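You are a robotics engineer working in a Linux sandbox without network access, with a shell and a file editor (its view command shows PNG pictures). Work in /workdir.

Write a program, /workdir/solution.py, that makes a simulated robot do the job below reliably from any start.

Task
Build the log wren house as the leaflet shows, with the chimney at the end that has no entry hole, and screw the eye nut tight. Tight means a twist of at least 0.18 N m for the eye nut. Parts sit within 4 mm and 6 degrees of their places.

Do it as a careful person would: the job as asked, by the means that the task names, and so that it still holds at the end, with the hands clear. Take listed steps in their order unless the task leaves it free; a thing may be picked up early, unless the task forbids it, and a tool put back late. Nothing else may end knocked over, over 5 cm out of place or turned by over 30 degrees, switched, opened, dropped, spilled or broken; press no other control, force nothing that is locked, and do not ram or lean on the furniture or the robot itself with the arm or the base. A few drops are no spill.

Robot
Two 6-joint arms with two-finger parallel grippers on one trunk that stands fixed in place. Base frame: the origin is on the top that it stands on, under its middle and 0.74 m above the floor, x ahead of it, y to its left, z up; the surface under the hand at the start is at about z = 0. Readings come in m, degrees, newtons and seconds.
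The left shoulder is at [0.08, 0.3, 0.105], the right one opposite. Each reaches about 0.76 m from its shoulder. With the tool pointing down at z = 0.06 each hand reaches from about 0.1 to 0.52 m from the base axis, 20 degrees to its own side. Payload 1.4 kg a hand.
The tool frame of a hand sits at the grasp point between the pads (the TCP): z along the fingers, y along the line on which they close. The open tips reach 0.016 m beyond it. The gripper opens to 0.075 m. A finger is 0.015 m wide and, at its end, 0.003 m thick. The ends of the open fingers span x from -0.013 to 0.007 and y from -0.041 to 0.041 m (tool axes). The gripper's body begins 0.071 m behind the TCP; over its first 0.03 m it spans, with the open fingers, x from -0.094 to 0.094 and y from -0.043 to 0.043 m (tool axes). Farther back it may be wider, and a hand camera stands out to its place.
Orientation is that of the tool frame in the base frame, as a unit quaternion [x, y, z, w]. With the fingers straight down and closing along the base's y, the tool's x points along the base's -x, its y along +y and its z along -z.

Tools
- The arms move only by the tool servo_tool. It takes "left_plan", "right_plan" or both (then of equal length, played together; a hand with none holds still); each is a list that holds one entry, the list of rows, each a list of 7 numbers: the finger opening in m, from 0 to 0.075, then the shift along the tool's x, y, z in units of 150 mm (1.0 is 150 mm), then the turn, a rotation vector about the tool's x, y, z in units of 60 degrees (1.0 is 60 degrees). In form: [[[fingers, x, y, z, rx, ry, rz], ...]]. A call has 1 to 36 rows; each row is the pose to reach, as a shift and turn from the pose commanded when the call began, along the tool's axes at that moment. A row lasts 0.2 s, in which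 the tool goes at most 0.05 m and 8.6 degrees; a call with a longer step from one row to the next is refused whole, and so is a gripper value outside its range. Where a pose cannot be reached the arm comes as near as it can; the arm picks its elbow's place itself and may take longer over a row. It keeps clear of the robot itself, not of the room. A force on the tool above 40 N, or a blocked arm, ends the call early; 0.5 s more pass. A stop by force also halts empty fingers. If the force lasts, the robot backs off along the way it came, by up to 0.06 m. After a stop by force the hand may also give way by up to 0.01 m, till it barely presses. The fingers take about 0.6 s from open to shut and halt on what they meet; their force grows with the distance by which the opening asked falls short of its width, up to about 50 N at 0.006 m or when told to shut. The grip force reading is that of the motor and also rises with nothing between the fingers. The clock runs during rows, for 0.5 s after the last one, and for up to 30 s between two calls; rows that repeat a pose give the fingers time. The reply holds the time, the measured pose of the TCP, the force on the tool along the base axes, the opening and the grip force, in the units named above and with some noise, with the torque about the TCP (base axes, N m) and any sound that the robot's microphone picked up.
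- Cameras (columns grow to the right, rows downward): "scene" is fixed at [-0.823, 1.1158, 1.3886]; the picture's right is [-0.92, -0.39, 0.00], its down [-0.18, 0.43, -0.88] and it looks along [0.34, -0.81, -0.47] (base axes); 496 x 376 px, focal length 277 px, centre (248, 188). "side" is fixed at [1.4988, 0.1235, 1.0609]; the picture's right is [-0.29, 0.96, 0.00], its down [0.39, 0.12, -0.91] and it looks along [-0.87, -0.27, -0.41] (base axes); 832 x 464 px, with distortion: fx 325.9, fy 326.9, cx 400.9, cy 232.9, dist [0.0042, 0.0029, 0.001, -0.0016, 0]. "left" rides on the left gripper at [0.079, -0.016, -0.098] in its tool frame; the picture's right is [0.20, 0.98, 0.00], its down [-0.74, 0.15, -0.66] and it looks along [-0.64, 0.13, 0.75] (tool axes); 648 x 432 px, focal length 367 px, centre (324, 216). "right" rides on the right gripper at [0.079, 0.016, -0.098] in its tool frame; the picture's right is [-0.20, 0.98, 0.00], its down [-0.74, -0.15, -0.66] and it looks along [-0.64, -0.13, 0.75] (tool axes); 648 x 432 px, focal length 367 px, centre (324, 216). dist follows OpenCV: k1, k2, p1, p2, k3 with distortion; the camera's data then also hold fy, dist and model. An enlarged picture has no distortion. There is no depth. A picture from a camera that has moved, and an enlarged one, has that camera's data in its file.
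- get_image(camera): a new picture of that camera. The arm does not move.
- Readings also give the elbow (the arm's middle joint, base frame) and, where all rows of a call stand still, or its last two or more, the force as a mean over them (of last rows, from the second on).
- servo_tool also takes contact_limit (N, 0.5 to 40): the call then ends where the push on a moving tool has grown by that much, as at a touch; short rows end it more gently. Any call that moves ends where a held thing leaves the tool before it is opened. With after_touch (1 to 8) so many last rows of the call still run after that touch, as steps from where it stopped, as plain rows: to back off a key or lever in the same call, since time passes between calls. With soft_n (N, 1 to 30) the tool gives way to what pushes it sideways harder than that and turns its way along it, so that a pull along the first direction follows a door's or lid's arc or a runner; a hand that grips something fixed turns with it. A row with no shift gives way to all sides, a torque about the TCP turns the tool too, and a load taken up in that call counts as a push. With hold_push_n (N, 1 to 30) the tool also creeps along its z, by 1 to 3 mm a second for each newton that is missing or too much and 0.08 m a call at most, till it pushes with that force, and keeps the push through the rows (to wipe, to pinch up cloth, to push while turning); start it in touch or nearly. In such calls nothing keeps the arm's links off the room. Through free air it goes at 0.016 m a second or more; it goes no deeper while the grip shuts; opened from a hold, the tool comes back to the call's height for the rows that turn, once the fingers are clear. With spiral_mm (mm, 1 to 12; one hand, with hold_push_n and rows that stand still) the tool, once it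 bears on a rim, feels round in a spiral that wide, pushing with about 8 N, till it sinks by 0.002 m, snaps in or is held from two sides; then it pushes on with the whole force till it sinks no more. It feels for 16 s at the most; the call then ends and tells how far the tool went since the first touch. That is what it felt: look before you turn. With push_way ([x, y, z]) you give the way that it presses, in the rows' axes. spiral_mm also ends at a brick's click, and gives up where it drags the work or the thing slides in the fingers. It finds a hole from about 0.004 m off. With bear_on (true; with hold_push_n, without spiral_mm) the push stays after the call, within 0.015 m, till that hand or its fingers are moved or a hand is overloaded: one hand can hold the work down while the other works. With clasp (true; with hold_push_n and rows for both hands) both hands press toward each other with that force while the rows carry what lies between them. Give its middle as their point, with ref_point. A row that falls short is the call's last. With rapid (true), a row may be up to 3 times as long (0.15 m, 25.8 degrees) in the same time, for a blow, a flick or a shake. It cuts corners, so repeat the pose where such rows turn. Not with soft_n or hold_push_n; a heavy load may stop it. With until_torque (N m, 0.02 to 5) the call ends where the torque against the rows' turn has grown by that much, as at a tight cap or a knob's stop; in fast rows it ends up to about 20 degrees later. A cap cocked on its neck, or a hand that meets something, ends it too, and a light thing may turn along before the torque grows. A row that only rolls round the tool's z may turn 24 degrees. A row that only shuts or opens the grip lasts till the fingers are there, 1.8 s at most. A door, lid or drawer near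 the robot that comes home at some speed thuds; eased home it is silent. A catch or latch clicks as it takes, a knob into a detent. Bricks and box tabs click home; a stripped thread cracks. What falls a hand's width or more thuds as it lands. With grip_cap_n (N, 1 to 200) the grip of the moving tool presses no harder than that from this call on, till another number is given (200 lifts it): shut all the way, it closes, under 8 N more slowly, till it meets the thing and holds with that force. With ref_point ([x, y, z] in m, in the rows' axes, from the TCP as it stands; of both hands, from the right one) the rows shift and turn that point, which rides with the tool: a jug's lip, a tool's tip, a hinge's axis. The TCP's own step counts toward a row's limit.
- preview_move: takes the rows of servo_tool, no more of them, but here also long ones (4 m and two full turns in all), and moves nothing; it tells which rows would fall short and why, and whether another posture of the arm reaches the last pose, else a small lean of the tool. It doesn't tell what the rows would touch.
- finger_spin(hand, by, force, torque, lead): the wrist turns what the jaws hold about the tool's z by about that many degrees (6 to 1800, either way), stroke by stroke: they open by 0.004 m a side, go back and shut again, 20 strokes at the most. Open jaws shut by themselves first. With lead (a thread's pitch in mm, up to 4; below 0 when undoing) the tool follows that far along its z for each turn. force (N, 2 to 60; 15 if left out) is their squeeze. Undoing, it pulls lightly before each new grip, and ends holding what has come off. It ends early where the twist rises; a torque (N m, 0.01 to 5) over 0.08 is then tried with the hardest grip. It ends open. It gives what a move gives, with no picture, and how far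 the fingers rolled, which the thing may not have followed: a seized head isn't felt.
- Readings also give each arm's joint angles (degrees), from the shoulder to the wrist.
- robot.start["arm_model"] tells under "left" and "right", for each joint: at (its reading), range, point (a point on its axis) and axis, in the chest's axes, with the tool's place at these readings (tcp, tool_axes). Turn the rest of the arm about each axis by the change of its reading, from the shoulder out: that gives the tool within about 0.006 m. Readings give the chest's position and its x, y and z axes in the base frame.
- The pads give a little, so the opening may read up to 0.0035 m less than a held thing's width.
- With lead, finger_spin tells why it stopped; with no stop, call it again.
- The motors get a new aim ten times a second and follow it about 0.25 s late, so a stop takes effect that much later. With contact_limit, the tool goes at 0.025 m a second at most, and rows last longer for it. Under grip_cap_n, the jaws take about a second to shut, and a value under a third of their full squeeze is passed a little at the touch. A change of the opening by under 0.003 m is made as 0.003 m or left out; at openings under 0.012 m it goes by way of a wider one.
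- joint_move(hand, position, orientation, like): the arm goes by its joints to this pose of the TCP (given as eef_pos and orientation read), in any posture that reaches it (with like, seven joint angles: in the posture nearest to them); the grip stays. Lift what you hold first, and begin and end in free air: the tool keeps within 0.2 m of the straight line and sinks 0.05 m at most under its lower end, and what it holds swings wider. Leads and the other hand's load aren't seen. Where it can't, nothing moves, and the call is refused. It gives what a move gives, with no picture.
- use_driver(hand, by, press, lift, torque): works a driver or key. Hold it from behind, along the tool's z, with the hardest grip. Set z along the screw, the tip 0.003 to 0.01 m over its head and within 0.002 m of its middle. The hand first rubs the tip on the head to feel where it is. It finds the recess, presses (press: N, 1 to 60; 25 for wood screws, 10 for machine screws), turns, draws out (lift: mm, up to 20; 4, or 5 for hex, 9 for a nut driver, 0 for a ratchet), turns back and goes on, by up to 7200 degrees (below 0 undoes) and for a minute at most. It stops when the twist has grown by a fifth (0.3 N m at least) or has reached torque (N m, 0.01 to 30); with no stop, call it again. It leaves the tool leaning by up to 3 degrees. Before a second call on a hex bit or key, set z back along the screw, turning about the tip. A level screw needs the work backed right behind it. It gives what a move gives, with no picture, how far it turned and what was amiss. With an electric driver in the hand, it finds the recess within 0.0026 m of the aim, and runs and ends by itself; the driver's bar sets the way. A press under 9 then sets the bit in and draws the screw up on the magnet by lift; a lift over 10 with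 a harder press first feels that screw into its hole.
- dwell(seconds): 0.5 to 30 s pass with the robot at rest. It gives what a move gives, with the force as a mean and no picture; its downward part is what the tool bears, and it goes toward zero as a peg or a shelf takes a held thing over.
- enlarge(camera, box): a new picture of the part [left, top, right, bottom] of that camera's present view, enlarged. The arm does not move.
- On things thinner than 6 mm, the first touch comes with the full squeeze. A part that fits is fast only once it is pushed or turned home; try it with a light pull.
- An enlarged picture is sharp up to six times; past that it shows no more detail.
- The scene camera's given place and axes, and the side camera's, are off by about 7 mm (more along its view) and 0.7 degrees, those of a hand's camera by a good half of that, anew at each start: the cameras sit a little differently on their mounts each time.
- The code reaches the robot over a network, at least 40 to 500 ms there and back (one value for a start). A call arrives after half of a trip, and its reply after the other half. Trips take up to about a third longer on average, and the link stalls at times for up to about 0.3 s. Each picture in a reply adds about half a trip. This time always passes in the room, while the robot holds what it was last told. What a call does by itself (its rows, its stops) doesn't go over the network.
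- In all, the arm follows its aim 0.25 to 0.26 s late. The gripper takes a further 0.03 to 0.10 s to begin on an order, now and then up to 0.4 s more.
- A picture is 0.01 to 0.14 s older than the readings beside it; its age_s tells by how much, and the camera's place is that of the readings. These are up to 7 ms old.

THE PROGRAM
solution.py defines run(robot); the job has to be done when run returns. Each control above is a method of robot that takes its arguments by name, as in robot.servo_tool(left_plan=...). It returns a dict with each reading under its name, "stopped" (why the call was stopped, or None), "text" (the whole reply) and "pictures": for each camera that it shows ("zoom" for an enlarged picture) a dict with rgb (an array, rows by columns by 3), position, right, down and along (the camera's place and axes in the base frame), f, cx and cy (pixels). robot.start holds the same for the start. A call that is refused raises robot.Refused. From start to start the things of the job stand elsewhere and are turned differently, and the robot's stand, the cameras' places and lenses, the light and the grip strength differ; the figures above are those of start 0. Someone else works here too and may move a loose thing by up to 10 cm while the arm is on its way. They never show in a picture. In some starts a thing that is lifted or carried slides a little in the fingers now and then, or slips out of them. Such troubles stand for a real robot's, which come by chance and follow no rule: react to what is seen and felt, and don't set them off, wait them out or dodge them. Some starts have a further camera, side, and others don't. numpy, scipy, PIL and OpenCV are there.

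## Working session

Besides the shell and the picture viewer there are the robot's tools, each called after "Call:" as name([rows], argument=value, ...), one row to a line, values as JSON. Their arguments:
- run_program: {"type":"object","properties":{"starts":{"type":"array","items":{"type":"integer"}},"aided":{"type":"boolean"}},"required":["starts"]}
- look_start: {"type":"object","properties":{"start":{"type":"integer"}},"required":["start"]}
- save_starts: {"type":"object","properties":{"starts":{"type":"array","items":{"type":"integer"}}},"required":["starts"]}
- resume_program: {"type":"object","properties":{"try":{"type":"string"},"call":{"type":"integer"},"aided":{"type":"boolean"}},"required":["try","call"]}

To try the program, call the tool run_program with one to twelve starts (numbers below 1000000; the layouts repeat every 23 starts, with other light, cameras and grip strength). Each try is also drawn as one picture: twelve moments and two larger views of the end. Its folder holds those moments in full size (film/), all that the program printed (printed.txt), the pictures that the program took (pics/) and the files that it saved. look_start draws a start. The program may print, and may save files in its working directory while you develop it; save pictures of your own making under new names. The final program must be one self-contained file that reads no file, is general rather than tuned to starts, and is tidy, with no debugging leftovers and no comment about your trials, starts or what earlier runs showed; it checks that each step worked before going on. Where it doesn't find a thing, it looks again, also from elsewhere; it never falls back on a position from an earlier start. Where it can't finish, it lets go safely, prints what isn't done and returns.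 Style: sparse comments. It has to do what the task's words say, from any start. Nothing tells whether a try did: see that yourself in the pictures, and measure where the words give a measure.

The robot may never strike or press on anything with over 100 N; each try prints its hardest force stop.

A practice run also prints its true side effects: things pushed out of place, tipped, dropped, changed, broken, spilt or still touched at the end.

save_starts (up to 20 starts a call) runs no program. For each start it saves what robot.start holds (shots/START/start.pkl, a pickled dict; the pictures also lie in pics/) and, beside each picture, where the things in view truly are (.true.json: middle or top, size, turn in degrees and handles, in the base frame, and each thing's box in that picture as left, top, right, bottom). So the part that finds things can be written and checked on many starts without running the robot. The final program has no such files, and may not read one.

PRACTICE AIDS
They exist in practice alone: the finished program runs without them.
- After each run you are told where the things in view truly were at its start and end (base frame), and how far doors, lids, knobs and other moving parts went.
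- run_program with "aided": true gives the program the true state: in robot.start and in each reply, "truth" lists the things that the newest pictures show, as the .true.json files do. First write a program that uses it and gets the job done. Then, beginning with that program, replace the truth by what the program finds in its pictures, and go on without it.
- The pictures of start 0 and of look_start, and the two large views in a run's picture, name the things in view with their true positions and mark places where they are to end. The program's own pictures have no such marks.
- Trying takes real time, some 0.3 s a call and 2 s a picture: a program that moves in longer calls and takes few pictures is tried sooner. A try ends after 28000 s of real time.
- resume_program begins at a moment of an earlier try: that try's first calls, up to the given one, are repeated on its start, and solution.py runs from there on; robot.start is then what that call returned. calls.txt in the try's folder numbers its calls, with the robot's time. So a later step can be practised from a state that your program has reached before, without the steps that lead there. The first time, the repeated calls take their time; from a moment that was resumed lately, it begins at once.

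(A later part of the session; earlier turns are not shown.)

```bash
cd /workdir; ls; wc -l src/*.py; ls runs | tail -12; ls snap | tail -5
```

```text
dev
pics
runs
shots
snap
solution.py
src
start0
v
   159 src/a_geo.py
   262 src/b_shapes.py
   352 src/c_vision.py
   249 src/d_detect.py
   283 src/e_motion.py
    93 src/f_look.py
   283 src/f_survey.py
   313 src/g_task.py
   406 src/h_house.py
  2400 total
037_start51
037_start54
037_start63
037_start65
038_start69
038_start70
038_start72
038_start74
038_start75
038_start77
038_start78
038_start80
a34
a37
a38
old032
s36
```

```bash
cd /workdir; cat src/h_house.py
```

```text
# ---------------------------------------------------------------- building

COURSE, NUT_ON_ROD = 11.48 * MM, 175.6 * MM
STEPS = ["the walls"] * 12 + ["the gables"] * 2 + ["the roof boards"] * 2 + ["the ridge", "the chimney", "the eye nut"]


class Builder(Hands):
    def __init__(self, robot):
        super().__init__(robot)
        self.clearings, self.drift, self.rehearsals, self.views = [2, 4, 6, 9, 12], np.zeros(2), 0, []

    def inspect(self, arm, body, touching=False):
        """Where both cameras show a part to be among those of the house, and how sure that is."""
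        other, stances = self.arms[-arm.side], self.stances(0.35 if touching else 0.1)
        points = put(body.state(stances)[0], body.shape.balls)
        self.views = [self.shoot(arm, stances), self.shoot(other, stances, np.r_[points, points - 25 * MM * EZ])]
        for first in (True, False):
            if arm.held is body:
                body.pinch(2.5, 3)
            score = self.measure(self.views, body, self.marks(), (4, 2.2, 1.2), learn=not touching)
            if not (first and arm.held is body and score < GOOD and self.regard(arm, self.views) > score + 0.04):
                return body.state(stances)[0], score

    def watch(self, arm, body, anew):
        """Has the other hand's camera look at a part from the side; anew, from elsewhere than last time."""
        points = put(body.state(self.stances())[0], body.shape.balls)
        near, unlike = 0.16 + 0.7 * body.shape.radius, self.views[1:] if anew else []
        return any(self.face(self.arms[-arm.side], points, (near, near + more), rise, [body], not anew, unlike)
                   for more, rise in ((0.1, (12, 40)), (0.2, (0, 60))))

    def lower(self, arm, target):
        """Rehearses the way down until it ends right over the place, then presses on; tells if the hand sank."""
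        body = arm.held
        engage = HOLDS[body.kind].engage

        def tool(height):
            return target @ shift(*-self.drift, height) @ inv(body.pose)

        def error():
            return (inv(target) @ arm.pose() @ body.pose)[:3, 3]

        for _ in range(3):
            self.line(arm, tool(engage + 12 * MM), tool(engage + 2 * MM), step=5 * MM, hold=1)
            miss = error()[:2]
            note("log", "  rehearse", error() * 1e3, rotvec(inv(target) @ arm.pose() @ body.pose) / DEG, (arm.q - arm.goal) / DEG, self.drift * 1e3)
            if np.abs(miss).max() < 0.8 * MM:
                break
            self.rehearsals = min(self.rehearsals + 1, 3)
            self.drift = self.drift + miss / (self.rehearsals + 0.5)
        self.line(arm, tool(engage - 10 * MM), step=4 * MM, hold=1)
        note("log", "  peck", error() * 1e3, rotvec(inv(target) @ arm.pose() @ body.pose) / DEG, (arm.q - arm.goal) / DEG)
        if error()[2] > engage - (2.5 if engage < 6 * MM else 5) * MM:
            return False
        if engage > 6 * MM:
            self.line(arm, tool(-5 * MM), step=4 * MM, hold=1)
            note("log", "  down", error() * 1e3)
        return True

    def sits(self, body, T, target, allowance=0.0):
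        """Whether both ends of a part at T are in their place; the limit eases a little after setbacks."""
        ends = np.outer((1, -1), EX) * min(0.055, body.shape.high[0]) * (body.kind != "nut")
        miss = put(inv(target) @ T, ends) - ends
        angle = gap(T, target)[1]
        if body.kind == "nut":
            miss[:, 2], angle = np.maximum(miss[:, 2], 0), math.acos(min(T[:3, 2] @ target[:3, 2], 1))
        note("log", "  misfit", miss.ravel() * 1e3, rotvec(inv(target) @ T) / DEG)
        worst = max(np.abs(miss * (1.3, 1.3, 1.5)).max() / MM, 0.7 * angle / DEG)
        return worst < 3.3 + allowance + min(0.3 * self.doubt, 1.5)

    def seat(self, arm, aim):
        """Brings the held part down into its place, measuring afresh before each try."""
        body, seen = arm.held, False
        rise = 0.8 * HOLDS[body.kind].rise * aim()[:3, 2]
        self.drift, self.rehearsals = np.zeros(2), 0
        for attempt in range(12):
            if attempt % 3 == 0 or not seen:
                self.watch(arm, body, anew=attempt > 0)
            seen = self.inspect(arm, body)[1] > 0.53 - 0.015 * (attempt + self.doubt)
            if not seen:
                continue
            offset = min(max(attempt - 2, 0) * 0.3, 1.5) * MM * about(2, 2.4 * attempt)[0]
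            if self.lower(arm, aim() @ shift(offset)) and self.sits(body, self.inspect(arm, body, True)[0], aim(), 0.3):
                return
            self.line(arm, shift(rise) @ arm.pose(), shift(rise) @ aim() @ inv(body.pose), step=8 * MM, hold=2)
            arm.learn(0.1)
        self.shaken = True
        raise Setback(f"the {body.kind} would not go in")

    def place(self, arm, aim):
        body = arm.held
        rise = HOLDS[body.kind].rise * aim()[:3, 2]
        self.go(arm, shift(rise) @ aim() @ inv(body.pose))
        self.seat(arm, aim)
        body.askew = True
        self.release(arm, rise)
        for _ in range(3):
            body.set(aim(), 1.5, 1.5)
            T, score = self.inspect(arm, body)
            note("log", "PLACED", body.kind, 0, score, body.pose[:3, 3] * 1e3)
            if self.sits(body, T, aim()) and score > 0.5:
                return self.accept(body, aim)
            self.watch(arm, body, anew=True)
        if score < 0.55:
            self.lose(body)
        raise Setback(f"the {body.kind} does not sit")

    def accept(self, body, aim):
        """Counts a part as built; it may still shift within its play."""
        body.askew, body.aim, self.doubt = False, aim, 0
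        body.loosen([0.6, 0.6, 0.3], [0.7 if body.kind in ("plain", "entry") else 0.2, 0.2, 0.35])
        self.built.append(body)
        if body.kind == "ridge":
            # The rod stands in its hole.
            self.base.set(flat(*body.pose[:2, 3], yaw_of(self.base.pose)), [0.6, 0.6, 0.01], [0.01, 0.01, 0.25])

    def wall(self, course, sign, flip):
        """Place of a log or gable: by the plan, drawn toward the notches of the logs below."""
        spot = (sign * 0.055, 0, math.pi / 2 + flip) if course % 2 else (0, sign * 0.055, flip)
        T = self.base.pose @ flat(*spot, DIM["sill_z"] * MM + min(course, 6) * COURSE)
        if course == 1:
            return T
        notches = np.array([put(inv(T) @ b.pose, (s * 0.055, 0, 0)) for s in (1, -1)
                            for b in self.built[2 * course - 4:2 * course - 2]])
        a, b = (notches[norm(notches[:, :2] - (s * 0.055, 0)).argmin()] for s in (1, -1))
        return T @ flat(*(0.7 * (a + b)[:2] / 2), 0.7 * (a - b)[1] / 0.11)

    def slope(self, sign, flip):
        """Place of a roof board, on the gables' pegs."""
        pitch = math.atan2(DIM["apex"] - DIM["eave"], DIM["gable_l"])
        feet = [put(turn(EY * s * pitch), EX * s * DIM["peg_s"] * MM) + EZ * DIM["apex"] * MM for s in (1, -1)]
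        gables = sorted(self.built[12:14], key=lambda b: b.pose[0, 3])
        near, far = (max(put(b.pose, feet), key=lambda p: sign * p[1]) for b in gables)
        heading = math.atan2((far - near)[1], (far - near)[0])
        return flat(*((near + far) / 2)[:2], heading, (near + far)[2] / 2) @ turn(-EX * sign * pitch) @ flat(0, 0, flip)

    def crest(self):
        near, far = sorted((put(b.pose, EZ * DIM["apex"] * MM) for b in self.built[12:14]), key=lambda p: p[0])
        heading = math.atan2((far - near)[1], (far - near)[0])
        return flat(*self.base.pose[:2, 3], heading, (near + far)[2] / 2 + (9.1 - DIM["ridge_v"]) * MM)

    def flue(self, yaw):
        return self.built[16].pose @ flat(DIM["stub_x"] * MM, 0, yaw, DIM["ridge_h"] * MM)

    def rod(self, yaw):
        return self.base.pose @ flat(0, 0, yaw, NUT_ON_ROD)

    def vacancies(self, n):
        """What the leaflet asks for after n parts: kinds of part, each with a function that gives its place."""
        flips = (0, math.pi)
        if n < 14:
            wanted = [("log" if n < 12 else "plain" if s > 0 else "entry", partial(self.wall, n // 2 + 1, s, f))
                      for s in (1, -1) for f in flips]
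        elif n < 16:
            wanted = [("roof", partial(self.slope, s, f)) for s in (1, -1) for f in flips]
        elif n == 16:
            wanted = [("ridge", self.crest)]
        elif n == 17:
            wanted = [("chimney", partial(self.flue, yaw * DEG)) for yaw in FOUR]
        else:
            wanted = [("nut", partial(self.rod, yaw * DEG)) for yaw in range(0, 360, 15)]
        return [(kind, aim) for kind, aim in wanted if all(gap(aim(), b.pose)[0] > 9 * MM for b in self.built[-1:])]

    def audit(self):
        """Looks at the top course; a part that two rounds of views show out of place no longer counts as built."""
        count, views = len(self.built), []
        out = dict.fromkeys(self.built[-2 if count % 2 == 0 and count <= 16 else -1:])
        for _ in range(2):
            for body in list(out) * (2 // max(len(out), 1)):
                views += self.glance(put(body.pose, body.shape.balls), (0.2, 0.3), (25, 65), views)
            for body in list(out):
                turns = body.pose @ flat(0, 0, np.arange(20, 180, 20) * DEG) if body.kind == "nut" else ()
                out[body] = score, seen = self.refit(views, body, partial(Body.loosen, shift_mm=2, turn_deg=2), turns)
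                note("measure", self, views, [seen], [], {seen: score})
                if not self.seeing(views, body) or score > 0.4 and self.sits(body, seen.pose, body.aim(), 1.5):
                    del out[body]
        for body, (score, seen) in out.items():
            note("log", "OUT", body.kind, score)
            self.built.remove(body)
            body.set(seen.pose)
            body.askew = True
            if score < 0.6:
                self.lose(body)
        self.shaken = bool(out) and (len(self.built) % 2 == 0 or len(self.built) > 16)

    def move(self, body, arm, k, meeting, goal):
        note("plan", self, body, arm, k, goal, meeting)
        self.pick(arm, body, k)
        if meeting is not None:
            self.hand_over(arm, *meeting)
            arm = self.arms[-arm.side]
        if callable(goal):
            self.place(arm, goal)
        else:
            self.set_down(arm, goal)

    def cramped(self):
        """The loose parts that the house will have made hard to take when their turn comes."""
        future = copy.copy(self)
        future.built, future.bodies = list(self.built), [b for b in self.bodies if b in self.built or b.kind != "log"]
        for n in range(len(self.built), len(STEPS)):
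            kind, aim = future.vacancies(n)[0]
            for body in [b for b in future.loose() if b.kind == kind][:1]:
                now, then = (min(rig.taking(arm, body, body.pose, 0).min() for arm in self.arms.values())
                             for rig in (self, future))
                if then > max(now + 2, 8):
                    yield body
                future.bodies.remove(body)
            future.built.append(Body(kind, aim()))
            future.bodies.append(future.built[-1])

    def clear_site(self):
        """Moves a cramped part to a better spot, if there is one yet."""
        for body in self.cramped():
            try:
                plan = self.plan([body], [], aside=True)
            except NoWay:
                continue
            return self.move(*plan)

    def advance(self):
        """Takes one more part to its place, or a step nearer to it."""
        if self.lead is not None:
            return self.search()
        if self.shaken and self.built:
            return self.audit()
        wanted, loose = self.vacancies(len(self.built)), self.loose()
        astray = sorted((b for b in loose if b.askew), key=lambda b: put(b.pose, b.shape.middle)[2])
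        for body, (kind, aim) in itertools.product(astray, wanted):
            if body.kind == kind and self.sits(body, body.pose, aim()):
                return self.accept(body, aim)
        if astray:
            aims = [aim for kind, aim in wanted if kind == astray[-1].kind and len(astray) == 1]
            return self.move(*self.plan(astray[-1:], aims, aside=not aims))
        if self.clearings and len(self.built) >= self.clearings[0]:
            del self.clearings[0]
            return self.clear_site()
        kinds = [kind for kind, _ in wanted if any(b.kind == kind for b in loose)]
        if not kinds:
            self.search()
            if wanted[0][0] in self.missing:
                raise Setback(f"no {wanted[0][0]} is to be found")
            return None
        kind = kinds[int(self.doubt) % 2 * -1]
        self.move(*self.plan([b for b in loose if b.kind == kind], [aim for w, aim in wanted if w == kind]))


# ---------------------------------------------------------------- the eye nut

EYE_TOP, FORK_END = 39.9 * MM, 108 * DEG
TIGHT, TIGHT_READING = 0.33, 0.45
EYE_GRASPS = Hold(0, 25, pinches(6.2, [(0, 0, DIM["ring_z"])], (-60, -50, -40, 40, 50, 60), depth=3, spare=18))


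class Job(Builder):
    tight, upset, setbacks = False, False, 0

    def play_left(self, nut):
        """The gap between the nut and the ridge."""
        return nut.pose[2, 3] - put(self.built[16].pose, EZ * DIM["ridge_h"] * MM)[2]

    def sight_nut(self, arm, nut, sure=True):
        """Finds the nut's height and heading; it tries other headings where the expected one fits badly."""
        stances, others, tries = self.stances(0.2), [b for b in self.bodies if b is not nut], []
        view = self.shoot(arm, stances, put(nut.pose, box(70, 70, (-20, 55)) * MM))
        for yaw in np.array([0, 20, -20, 40, -40, 60, -60, 80, -80]) * DEG:
            guess = Body("nut", nut.pose @ flat(0, 0, yaw))
            guess.loosen([1.5, 1.5, 1], [0.5, 0.5, 10])
            tries.append((agreement(fit([view], [guess], [guess.var], others, (4, 2.2, 1.2))), guess.pose))
            if sure and tries[-1][0] > 0.65:
                break
        score, pose = max(tries, key=lambda t: t[0])
        nut.set(flat(*pose[:2, 3], yaw_of(pose), pose[2, 3]))
        note("measure", self, [view], [nut], [], {nut: score})
        note("log", "NUT seen", nut.pose[:3, 3] * 1e3, yaw_of(nut.pose) / DEG, "gap", self.play_left(nut) * 1e3, len(tries))
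        if score < 0.4:
            self.shaken = True
            raise Setback("the nut is not seen on its rod")

    def fork(self, arm, nut, rolls, lift=0.0):
        """Tool poses astride the top of the eye, leaning outward no more than the wrist needs."""
        top = shift(nut.pose[:3, 3] + (EYE_TOP + lift) * EZ) @ flat(0, 0, self.bearing(arm, nut))
        T = top @ frame(about(1, -np.arange(0, 36, 0.25) * DEG) @ DOWN) @ flat(0, 0, np.reshape(rolls, (-1, 1)))
        T = T @ shift(3 * MM, 0, -3 * MM)
        return T[np.arange(len(T)), (leeway(arm.side, arm.model.joints(T)) > 2 * DEG).argmax(1)]

    def bearing(self, arm, nut):
        return math.atan2(nut.pose[1, 3] - 0.3 * arm.side, nut.pose[0, 3] - 0.06)

    def run_down(self, nut):
        """Twirls the nut down its thread between half-open fingers until it resists."""
        arm, hover = self.arms[1 if nut.pose[1, 3] > 0 else -1], 22 * MM

        def aligned():
            return wrap(self.bearing(arm, nut) - yaw_of(nut.pose) + FORK_END - math.pi / 2, math.pi) - FORK_END + math.pi / 2

        def sweep(a, b):
            rolls = np.linspace(a, b, int(abs(b - a) / (6.5 * DEG)) + 2)
            self.play(arm, arm.joints(self.fork(arm, nut, rolls)), hold=1)

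        self.park(self.arms[-arm.side])
        roll = aligned()
        self.go(arm, self.fork(arm, nut, roll, hover)[0], 0.046)
        self.sight_nut(arm, nut, sure=False)
        self.line(arm, self.fork(arm, nut, roll)[0], step=8 * MM, hold=1)
        resists = False
        for _ in range(20):
            sweep(roll, aligned())
            self.grip(arm, 0.012, hold=2)
            for start, roll in itertools.pairwise(np.linspace(aligned(), FORK_END, 3)):
                sweep(start, roll)
                resists = arm.squeeze > 4.5
                note("log", "NUT fork", roll / DEG, arm.squeeze, arm.torque)
                if resists:
                    break
            nut.set(flat(*nut.pose[:2, 3], self.bearing(arm, nut) - roll + 15 * DEG, nut.pose[2, 3] - 0.4 * MM))
            self.grip(arm, 0.046, hold=1)
            self.sight_nut(arm, nut)
            if resists:
                break
        self.line(arm, self.fork(arm, nut, roll, hover)[0], step=8 * MM, hold=1)

    def wrench(self, nut):
        """One stroke with a firm grip on the eye; tells if the twist came up to tight."""
        up, steps, choices = shift(EYE_GRASPS.rise * EZ), flat(0, 0, np.arange(10, -150, -10) * DEG), []
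        for arm, (G, cost) in itertools.product(self.arms.values(), zip(EYE_GRASPS.grasps, EYE_GRASPS.costs)):
            free = np.isfinite(self.rate(arm, nut, nut.pose @ steps @ G, up[:3, 3], EYE_GRASPS.openings[0]))
            count = np.argmin(np.r_[free, False])
            choices.append((count - cost / 2 - self.random.random() * self.doubt, count, arm, G))
        _, count, arm, G = max(choices, key=lambda c: c[0])
        if count < 4:
            raise Setback("the eye nut is out of reach")
        self.park(self.arms[-arm.side])
        self.go(arm, up @ nut.pose @ steps[0] @ G, EYE_GRASPS.openings[0])
        self.sight_nut(arm, nut, sure=False)
        self.line(arm, up @ nut.pose @ steps[0] @ G, up @ nut.pose @ G, step=8 * MM, hold=1)
        wanted = max(arm.torque[2] + TIGHT, TIGHT_READING)
        note("log", "NUT idle", arm.name, count, arm.torque)
        self.line(arm, nut.pose @ G, step=6 * MM, hold=1)
        self.grip(arm, 0.0, hold=1)
        gripped, tight = 3.5 * MM < arm.opening < 8 * MM, False
        start, held = nut.pose, inv(arm.pose()) @ nut.pose
        for step in steps[2:count] if gripped else ():
            self.line(arm, start @ step @ G, step=8 * MM, hold=1)
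            nut.set(flat(*start[:2, 3], yaw_of(arm.pose() @ held), start[2, 3]))
            twist = arm.torque[2]
            note("log", "NUT turn", yaw_of(step) / DEG, yaw_of(inv(start) @ nut.pose) / DEG, arm.torque, arm.opening * 1e3)
            if twist > wanted - 0.03:
                self.call("dwell", seconds=0.5)
                tight = (twist + arm.torque[2]) / 2 > wanted
                note("log", "NUT dwell", arm.torque)
                if tight:
                    break
        self.grip(arm, EYE_GRASPS.openings[0], hold=1)
        self.line(arm, up @ nut.pose @ G, step=8 * MM, hold=1)
        self.sight_nut(arm, nut)
        return tight

    def screw(self):
        nut = self.built[-1]
        if self.play_left(nut) > 1.5 * MM:
            self.run_down(nut)
        for _ in range(8):
            if self.wrench(nut):
                self.tight = self.play_left(nut) < 2 * MM
                break
        if not self.tight:
            raise Setback("the eye nut does not come tight")

    def work(self):
        """Goes on to the end, starting afresh after each setback until too many come in a row."""
        while not self.tight:
            try:
                if self.upset:
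                    self.recover()
                    self.upset = False
                if not self.ready:
                    self.survey()
                elif len(self.built) < len(STEPS) or self.shaken:
                    self.advance()
                else:
                    self.screw()
                note("checkpoint", self)
            except (Setback, self.robot.Refused) as trouble:
                note("log", "SETBACK", trouble)
                self.upset, self.doubt, self.setbacks = True, self.doubt + 1, self.setbacks + 1
                if self.doubt > 10 or self.setbacks > 45:
                    raise

    def finish(self):
        """Lets go of what is held and takes both hands away from the house."""
        for step in (self.recover, *[partial(self.park, arm) for arm in self.arms.values()] * 2):
            try:
                step()
            except (Setback, self.robot.Refused) as trouble:
                print("While clearing the hands:", trouble)


def run(robot):
    job = Job(robot)
    try:
        job.work()
    except (Setback, robot.Refused) as trouble:
        print("Stopped:", trouble)
    job.finish()
    undone = [*dict.fromkeys(STEPS[len(job.built):]), *([] if job.tight else ["tightening the eye nut"])]
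    print("Not done: " + ", ".join(undone) if undone else "The house is built and the eye nut is tight.")
```

```bash
cd /workdir; cat src/g_task.py
```

```text
# ---------------------------------------------------------------- grasps

def pinches(width, points, leans, turns=(0, 180), slants=((0, 0, 0),), sides=(0,), depth=7, best=0, extra=0, spare=16):
    """Grasps of a part (mm, degrees) from some of its sides.

    A hand that comes in slanted (rolled, twisted or off the middle) rights the part as it shuts."""
    for point, side, yaw, lean, (roll, twist, off) in itertools.product(points, sides, turns, leans, slants):
        G = frame(DOWN @ about(1, lean * DEG)) @ shift(-MM, 0, (depth - 14) * MM)
        at = shift(np.array(point) * MM) @ frame(about(0, side * DEG) @ about(2, yaw * DEG))
        reach = at @ frame(about(0, roll * DEG)) @ G @ flat(0, off * MM, twist * DEG)
        cost = (abs(lean) + abs(point[0] * math.cos(yaw * DEG) + best)) / 30 + (abs(roll) + abs(twist)) / 5
        wider = 0.7 * abs(roll) + 0.3 * abs(twist) + 2 * max(abs(off) - 4, 0)
        openings = np.minimum((width + spare + np.array([0, wider])) * MM, OPEN)
        yield at @ G, reach, cost + extra + 1.5 * abs(off) ** 0.5, width * MM, *openings


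def wedge_pinches():
    """A gable that lies on its face is taken between its foot and a slope."""
    for end, side in itertools.product((1, -1), (90, -90)):
        yaw = 90 - end * 90 - end * side / 90 * 17.5
        yield from pinches(50.6, [(26 * end, 0, 22.5)], WIDE, [yaw], ROLLS, [side], depth=4, extra=3)


class Hold:
    """How deep a kind of part sits in its place, from how high it is lowered, and its grasps.

    Only those of the first group serve to fit it; the others are for moving it about."""

    def __init__(self, engage, rise, fitting, *others):
        self.engage, self.rise, fitting = engage * MM, rise * MM, list(fitting)
        columns = map(np.array, zip(*itertools.chain(fitting, *others)))
        self.grasps, self.reaches, self.costs, self.widths, self.releases, self.openings = columns
        self.unfit = np.where(np.arange(len(self.costs)) < len(fitting), 0, np.inf)
        self.slanted = np.where(np.abs(self.grasps - self.reaches).max((1, 2)) < 1e-9, 0, np.inf)


def along(xs, y=0, z=0):
    return [(s * x, y, z) for x in xs for s in ((1, -1) if x else (1,))]


LIFT = 45 * MM
STEEP, WIDE, FOUR = range(-30, 31, 10), range(-42, 43, 7), (0, 90, 180, 270)
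LEVEL = [s * lean for s in (1, -1) for lean in range(83, 133, 7)]
ROLLS = [(roll, 0, 0) for roll in (0, 8, -8, 16, -16, 24, -24)]
NUDGES = [(0, twist, off) for twist in (0, 18, -18) for off in (0, 4, -4, 13, -13)]
GABLE_HOLD = Hold(5.5, 34, pinches(20.5, [(0, 0, 50), *along([16], z=44)], WIDE, slants=ROLLS), wedge_pinches())
HOLDS = dict(
    log=Hold(5.4, 28, pinches(20.7, along([0, 12, 26]), STEEP, best=12),
             pinches(21, along([0, 30, 73]), WIDE[::2], slants=[ROLLS[0], *ROLLS[3:5], *NUDGES[1:3]],
                     sides=(0, 45, -45, 90, -90), depth=5, extra=2)),
    plain=GABLE_HOLD, entry=GABLE_HOLD,
    roof=Hold(11, 26, pinches(13.5, along([0, 18], z=16), STEEP),
              pinches(13.5, along([0, 30], z=16), WIDE, slants=ROLLS[:5], extra=3),
              *[pinches(5.6, along([0, 70], 45 * s, 2.8), range(-60, 61, 15), sides=[-90 * s], extra=3)
                for s in (1, -1)]),
    ridge=Hold(22, 42, pinches(41.2, along([0, 15, 35, 60], z=12), WIDE),
               pinches(9.7, [(58, 0, 27)], WIDE, FOUR, depth=4, extra=7),
               pinches(41.2, along([0, 35, 70], z=7), WIDE, slants=ROLLS[:5], sides=(0, 180), extra=3),
               *[pinches(19.1, along([0, 35], 15 * s, 9.5), WIDE, slants=ROLLS[:5], sides=[-90 * s], extra=3)
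                 for s in (1, -1)]),
    chimney=Hold(12, 28, pinches(24.3, [(0, 0, 22)], WIDE, FOUR, NUDGES),
                 pinches(24.3, [(0, 0, 22)], [49, 56, -49, -56] + LEVEL, FOUR, NUDGES[:5], depth=5, extra=1),
                 pinches(24.3, [(0, 0, 7)], LEVEL, FOUR, depth=3, extra=3)),
    nut=Hold(4.4, 25, pinches(21, [(0, 0, 3)], (-83, -88), (90, 270), depth=3.5, spare=28),
             pinches(21, [(0, 0, 4.5)], [-69, -76, 69, 76] + LEVEL, (90, 270), NUDGES, depth=4),
             pinches(21, [(0, 0, 4.5)], LEVEL, (75, 105, 255, 285), NUDGES[::5], depth=3, extra=2, spare=13),
             pinches(33, [(0, 0, 26.45)], WIDE[::2], (60, 90, 120, 240, 270, 300), sides=(90, -90), depth=2.5, extra=6),
             pinches(6.2, [(0, 0, 38)], WIDE, depth=5, extra=4)))


# ---------------------------------------------------------------- choosing how to move a part

class Planner(Survey):
    def rate(self, arm, body, tools, rise, opening, care=1):
        """Cost of having the tool at these poses and risen from them; infinite where the arm or the room forbids."""
        Q = arm.model.joints(tools), arm.model.joints(shift(rise) @ tools)
        free = np.minimum(leeway(arm.side, Q[0]), leeway(arm.side, Q[1]))
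        cost, i = np.full(len(free), np.inf), np.flatnonzero(free > 1.5 * DEG)
        if len(i):
            room = np.minimum(*[self.room(arm, q[i], opening, skip=[body], alone=True) for q in Q])
            strain = 1.5 * np.exp(-free[i] / (5 * DEG)) + 0.15 * np.abs(Q[0][i, 5]) + 2 * np.maximum(0, 55 * DEG - Q[0][i, 2])
            cost[i] = np.where(room > 0.5 * MM, care * strain + 3 * np.exp(-np.abs(room) / (2.5 * MM)), np.inf)
        return cost

    def taking(self, arm, body, pose, further):
        """Cost of each grasp for taking a part up from a pose, added to its further cost."""
        hold = HOLDS[body.kind]
        cost = further + hold.costs + self.random.random(len(hold.costs)) * self.doubt
        for opening in np.unique(hold.openings[np.isfinite(cost)]):
            i = (hold.openings == opening) & np.isfinite(cost)
            cost[i] += self.rate(arm, body, pose @ hold.reaches[i], LIFT * EZ, opening)
        return cost

    def setting(self, arm, body, pose, rise, further, care=1):
        """Cost of each grasp for setting a part down at a pose, added to its further cost."""
        hold = HOLDS[body.kind]
        cost = further + np.zeros(len(hold.costs))
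        for opening in np.unique(hold.releases[np.isfinite(cost)]):
            i = (hold.releases == opening) & np.isfinite(cost)
            grasps, each = np.unique(hold.grasps[i], axis=0, return_inverse=True)
            cost[i] += self.rate(arm, body, pose @ grasps, rise, opening, care)[each.ravel()]
        return cost

    def elbow_room(self, body, poses):
        """How far a part at these poses stays from where the house will stand; a small one needs more."""
        points = put(inv(self.base.pose) @ poses, body.shape.balls[::2])
        return SHAPES["site"].distance(points, 0.1).min(-1) - (43 * MM if body.shape.radius < 0.05 else 0)

    def spots(self, body, count, lying=None):
        """Poses in which a part can lie on a free patch of the table."""
        x, y, yaw = self.random.uniform((0.12, -0.34, -math.pi), (0.52, 0.34, math.pi), (40 * count, 3)).T
        poses = flat(x, y, yaw) @ resting(body.kind, *(lying or RESTS[body.kind][0]))
        points = put(poses, body.shape.balls[::2])
        room = np.minimum(self.table.sides(points[..., 1]).min(1) - 0.03, self.elbow_room(body, poses))
        for other in self.standing() + self.fixtures:
            if other is not body:
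                room = np.minimum(room, other.shape.distance(put(inv(other.pose), points), 0.04).min(1))
        order = np.argsort(-np.minimum(room, 0.035), kind="stable")[:count]
        return poses[order[room[order] > 12 * MM]]

    def meeting(self, giver, body, start, end, count=30000):
        """The best way for a hand to pass a part to the other one: its cost, both grasps and the part's pose."""
        hold, taker, back = HOLDS[body.kind], self.arms[-giver.side], shift(0, 0, -LIFT)
        if not (np.isfinite(start).any() and np.isfinite(end).any()):
            return np.inf, None, None, None
        g, k = (self.random.choice(len(c), count, p=unit(np.exp(-c / 5)) ** 2) for c in (start, end))
        poses = frame(Rotation.from_quat(self.random.normal(size=(count, 4))).as_matrix(),
                      self.random.uniform((0.2, -0.2, 0.12), (0.46, 0.2, 0.3), (count, 3)))
        Q = np.array([arm.model.joints(poses @ hold.grasps[i] @ T) for arm, i in ((giver, g), (taker, k))
                      for T in (np.eye(4), back)])
        free = np.minimum(leeway(giver.side, Q[:2]), leeway(taker.side, Q[2:])).min(0)
        cost, best = start[g] + end[k] + 3 * np.exp(-free / (8 * DEG)), (np.inf, None, None, None)
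        for i in np.flatnonzero(free > 5 * DEG)[:500]:
            if cost[i] < best[0]:
                wide = hold.releases[g[i]], hold.openings[k[i]]
                (a, ra), (b, rb) = giver.balls(Q[:2, i], wide[0]), taker.balls(Q[2:, i], wide[1])
                clear = min(apart(a, ra, b[0], rb).min(), apart(b, rb, a[0], ra).min())
                total = cost[i] + 6 * math.exp(-abs(clear) / (8 * MM))
                if clear > 5 * MM and total < best[0] and all(
                        self.room(arm, q, w, put(inv(hold.grasps[j]), body.shape.balls), [body], True).min() > 1.5 * ROOM
                        for arm, q, w, j in ((giver, Q[:2, i], wide[0], g[i]), (taker, Q[2:, i], wide[1], k[i]))):
                    best = total, g[i], k[i], poses[i]
        return best

    def plan(self, parts, aims, aside=False):
        """The best part, arm and grasp, the other hand's grasp and meeting place if need be, and where to take it.

        That is one of the aims, or a spot from which they are easier to get to."""
        hold, arms, plans = HOLDS[parts[0].kind], list(self.arms.values()), [(np.inf,)]
        goals = {arm: [(aim, self.setting(arm, parts[0], aim(), hold.rise * aim()[:3, 2], hold.unfit, 2)) for aim in aims]
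                 for arm in arms}
        ends = {arm: np.min([cost for _, cost in goals[arm]], axis=0) if aims else hold.unfit for arm in arms}

        def cheapest(options, k):
            return min(options, key=lambda option: option[1][k])[0]

        for body, arm in itertools.product([] if aside else parts, arms):
            cost = self.taking(arm, body, body.pose, ends[arm])
            plans.append((cost.min(), body, arm, cost.argmin(), None, cheapest(goals[arm], cost.argmin())))
        for body in parts if min(p[0] for p in plans) > 9 else ():
            starts = {arm: self.taking(arm, body, body.pose, 0) for arm in arms}
            onward = {arm: [] if aside else list(goals[arm]) for arm in arms}
            for spot in self.spots(body, 60) if np.isfinite(list(starts.values())).any() else ():
                later = min(self.taking(arm, body, spot, end).min() for arm, end in ends.items())
                for arm, start in starts.items() if later < np.inf else ():
                    cost = 0.5 * self.setting(arm, body, spot, LIFT * EZ, np.where(start < np.inf, 0, hold.unfit)) + later + 2
                    onward[arm].append((spot, cost + 4))
                    cost = cost + 0.5 * start
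                    plans.append((cost.min(), body, arm, cost.argmin(), None, spot))
            for giver, taker in (arms, arms[::-1]) if min(p[0] for p in plans) > 18 else ():
                end = np.min([cost for _, cost in onward[taker]] + [hold.unfit + np.inf], axis=0) + hold.costs + hold.slanted
                cost, g, k, pose = self.meeting(giver, body, starts[giver], end)
                if cost < np.inf:
                    plans.append((0.5 * cost + 12, body, giver, g, (k, pose), cheapest(onward[taker], k)))
        best = min(plans, key=lambda p: p[0])
        note("log", "cost", best[0])
        if best[0] == np.inf:
            raise NoWay(f"no grasp takes the {parts[0].kind} to its place")
        return best[1:]


# ---------------------------------------------------------------- handling parts

class Hands(Planner):
    def park(self, arm):
        self.travel(arm, arm.model.joints(frame(DOWN, (0.27, 0.36 * arm.side, 0.14))))

    def go(self, arm, T, width=None):
        """Travels to a pose; the other arm makes way if it has to."""
        goal = arm.model.joints(T)
        if leeway(arm.side, goal) < -4 * DEG:
            raise Setback("a pose is out of reach")
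        room, alone = (self.room(arm, goal[None], OPEN, arm.load(), alone=alone)[0] for alone in (False, True))
        if room < min(alone, 2 * ROOM):
            self.park(self.arms[-arm.side])
        try:
            self.travel(arm, goal, width)
        except NoWay:
            self.park(self.arms[-arm.side])
            self.travel(arm, goal, width)

    def clasp(self, arm, body, k, pose, way):
        """Comes in along a way and shuts the fingers on a part; gives its pose in the hand, or None on a miss."""
        hold = HOLDS[body.kind]
        tool = pose @ hold.reaches[k]
        self.grip(arm, hold.openings[k])
        self.line(arm, shift(8 * MM * way) @ tool, step=15 * MM, hold=1)
        arm.learn()
        self.line(arm, tool, step=4 * MM, hold=1)
        held = inv(arm.pose()) @ tool @ inv(hold.grasps[k])
        self.grip(arm, 0.0, hold=1)
        note("log", "grip", body.kind, arm.opening * 1e3, (held - inv(hold.grasps[k]))[:3, 3] * 1e3)
        if abs(arm.opening + MM - hold.widths[k]) < 4 * MM + 0.05 * hold.widths[k]:
            return held
        self.grip(arm, hold.openings[k])
        self.line(arm, shift(LIFT * way) @ tool, step=12 * MM, hold=1)
        return None

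    def regard(self, arm, views=None):
        """Finds how a part has come to sit in the hand; gives the score of that fit."""
        body, views = arm.held, views or [self.shoot(arm, self.stances())]
        slides = self.random.normal(size=(14, 6)) * (1, 0, 1, 0, 1 / body.shape.radius, 0) * np.linspace(4, 9, 14)[:, None]
        jolts = [shift(0, 0, z * MM) @ body.pose for z in (6, 12)]
        jolts += [body.pose @ shift(s * MM * body.shape.long) for s in (25, -25, 50, -50) if body.shape.radius > 0.05]
        jolts += [nudge(slide * MM) @ body.pose for slide in slides]
        jolts += [turned(body.pose, body.shape, twin) for twin in TWINS["log"] if body.kind == "log"]
        score, seen = self.refit(views, body, partial(Body.pinch, shift_mm=3, turn_deg=4), jolts)
        note("log", "   regard", score, (inv(body.pose) @ seen.pose)[:3, 3] * 1e3, rotvec(inv(body.pose) @ seen.pose) / DEG)
        body.set(seen.pose if score > 0.35 else body.pose)
        note("measure", self, views, [body], [], {body: score})
        return score

    def pick(self, arm, body, k):
        self.go(arm, shift(LIFT * EZ) @ body.pose @ HOLDS[body.kind].reaches[k], OPEN)
        before = body.pose
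        if self.review(arm)[1].get(body, 0) < 0.45 - 0.04 * self.doubt or gap(before, body.pose)[0] > 9 * MM:
            self.lose(body)
        if self.lead is not None:
            raise Setback("a part is not where it was")
        held = self.clasp(arm, body, k, body.pose, EZ)
        if held is None:
            self.lose(body)
            raise Setback("the grip missed")
        arm.take(body, k, held)
        self.line(arm, shift(LIFT * EZ) @ arm.pose(arm.goal), step=15 * MM, hold=1)
        arm.learn(0.1)
        self.regard(arm)
        off, angle = gap(body.pose, inv(HOLDS[body.kind].grasps[k]))
        if off > 16 * MM or angle > 25 * DEG:
            raise Setback(f"the {body.kind} sits badly in the hand")

    def hand_over(self, giver, k, pose):
        body, taker, back = giver.held, self.arms[-giver.side], shift(0, 0, -LIFT)
        hold = HOLDS[body.kind]
        self.go(giver, pose @ hold.grasps[giver.grasp])
        self.regard(giver)
        hover = taker.model.joints(giver.pose() @ body.pose @ hold.grasps[k] @ back)
        if leeway(taker.side, hover) < 0:
            raise Setback("the hands cannot meet")
        self.travel(taker, hover, OPEN)
        body.loosen(4, 2.5)
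        if self.measure([self.shoot(taker, self.stances())], body, [], (9, 5, 2.5, 1.2)) < 0.42:
            raise Setback("the other hand does not see the part")
        held = self.clasp(taker, body, k, giver.pose() @ body.pose, -taker.pose()[:3, 2])
        if held is None:
            raise Setback("the other hand missed the part")
        giver.held = None
        taker.take(body, k, held)
        self.grip(giver, hold.releases[giver.grasp], hold=2)
        self.line(giver, giver.pose(giver.goal) @ back, step=10 * MM, hold=1)
        self.park(giver)
        self.regard(taker)

    def release(self, arm, rise):
        body, pose = arm.let_go(), arm.pose()
        self.line(arm, pose, width=HOLDS[body.kind].releases[arm.grasp], hold=3)
        self.line(arm, shift(rise) @ pose, step=12 * MM, hold=2)
        arm.learn(0.1)

    def set_down(self, arm, spot):
        body = arm.held
        self.go(arm, shift(LIFT * EZ) @ spot @ inv(body.pose))
        self.review(arm)
        self.regard(arm)
        self.line(arm, *[shift(0, 0, z * MM) @ spot @ inv(body.pose) for z in (8, -3)], step=8 * MM, hold=1)
        self.release(arm, LIFT * EZ)
        body.set(spot)
        self.review(arm)

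    def unload(self, arm):
        """Lays a held part on the table in whatever way its grasp allows."""
        body = arm.held
        for roll, pitch in RESTS[body.kind]:
            spots = np.concatenate([self.spots(body, 30, (s * roll, pitch)) for s in (1, -1)])
            costs = self.rate(arm, body, spots @ inv(body.pose), LIFT * EZ, HOLDS[body.kind].releases[arm.grasp])
            if np.isfinite(costs).any():
                return self.set_down(arm, spots[np.argmin(costs + self.random.random(len(costs)) * self.doubt)])
        raise Setback(f"there is no room to lay the {body.kind} down")

    def recover(self):
        """Gets both hands empty and clear of things after a setback."""
        for arm in self.arms.values():
            if arm.slipped:
                self.lose(arm.let_go())
        for arm in sorted(self.arms.values(), key=lambda a: a is not self.mover):
            if arm.held is None and arm.width < 0.02:
                self.grip(arm, max(float(arm.opening) + 16 * MM, 0.036), hold=2)
            if self.room(arm, arm.q[None], arm.opening, arm.load())[0] < ROOM:
                self.withdraw(arm, 30 * MM)
        for arm in self.arms.values():
            if arm.held is not None:
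                self.regard(arm)
                self.unload(arm)
```

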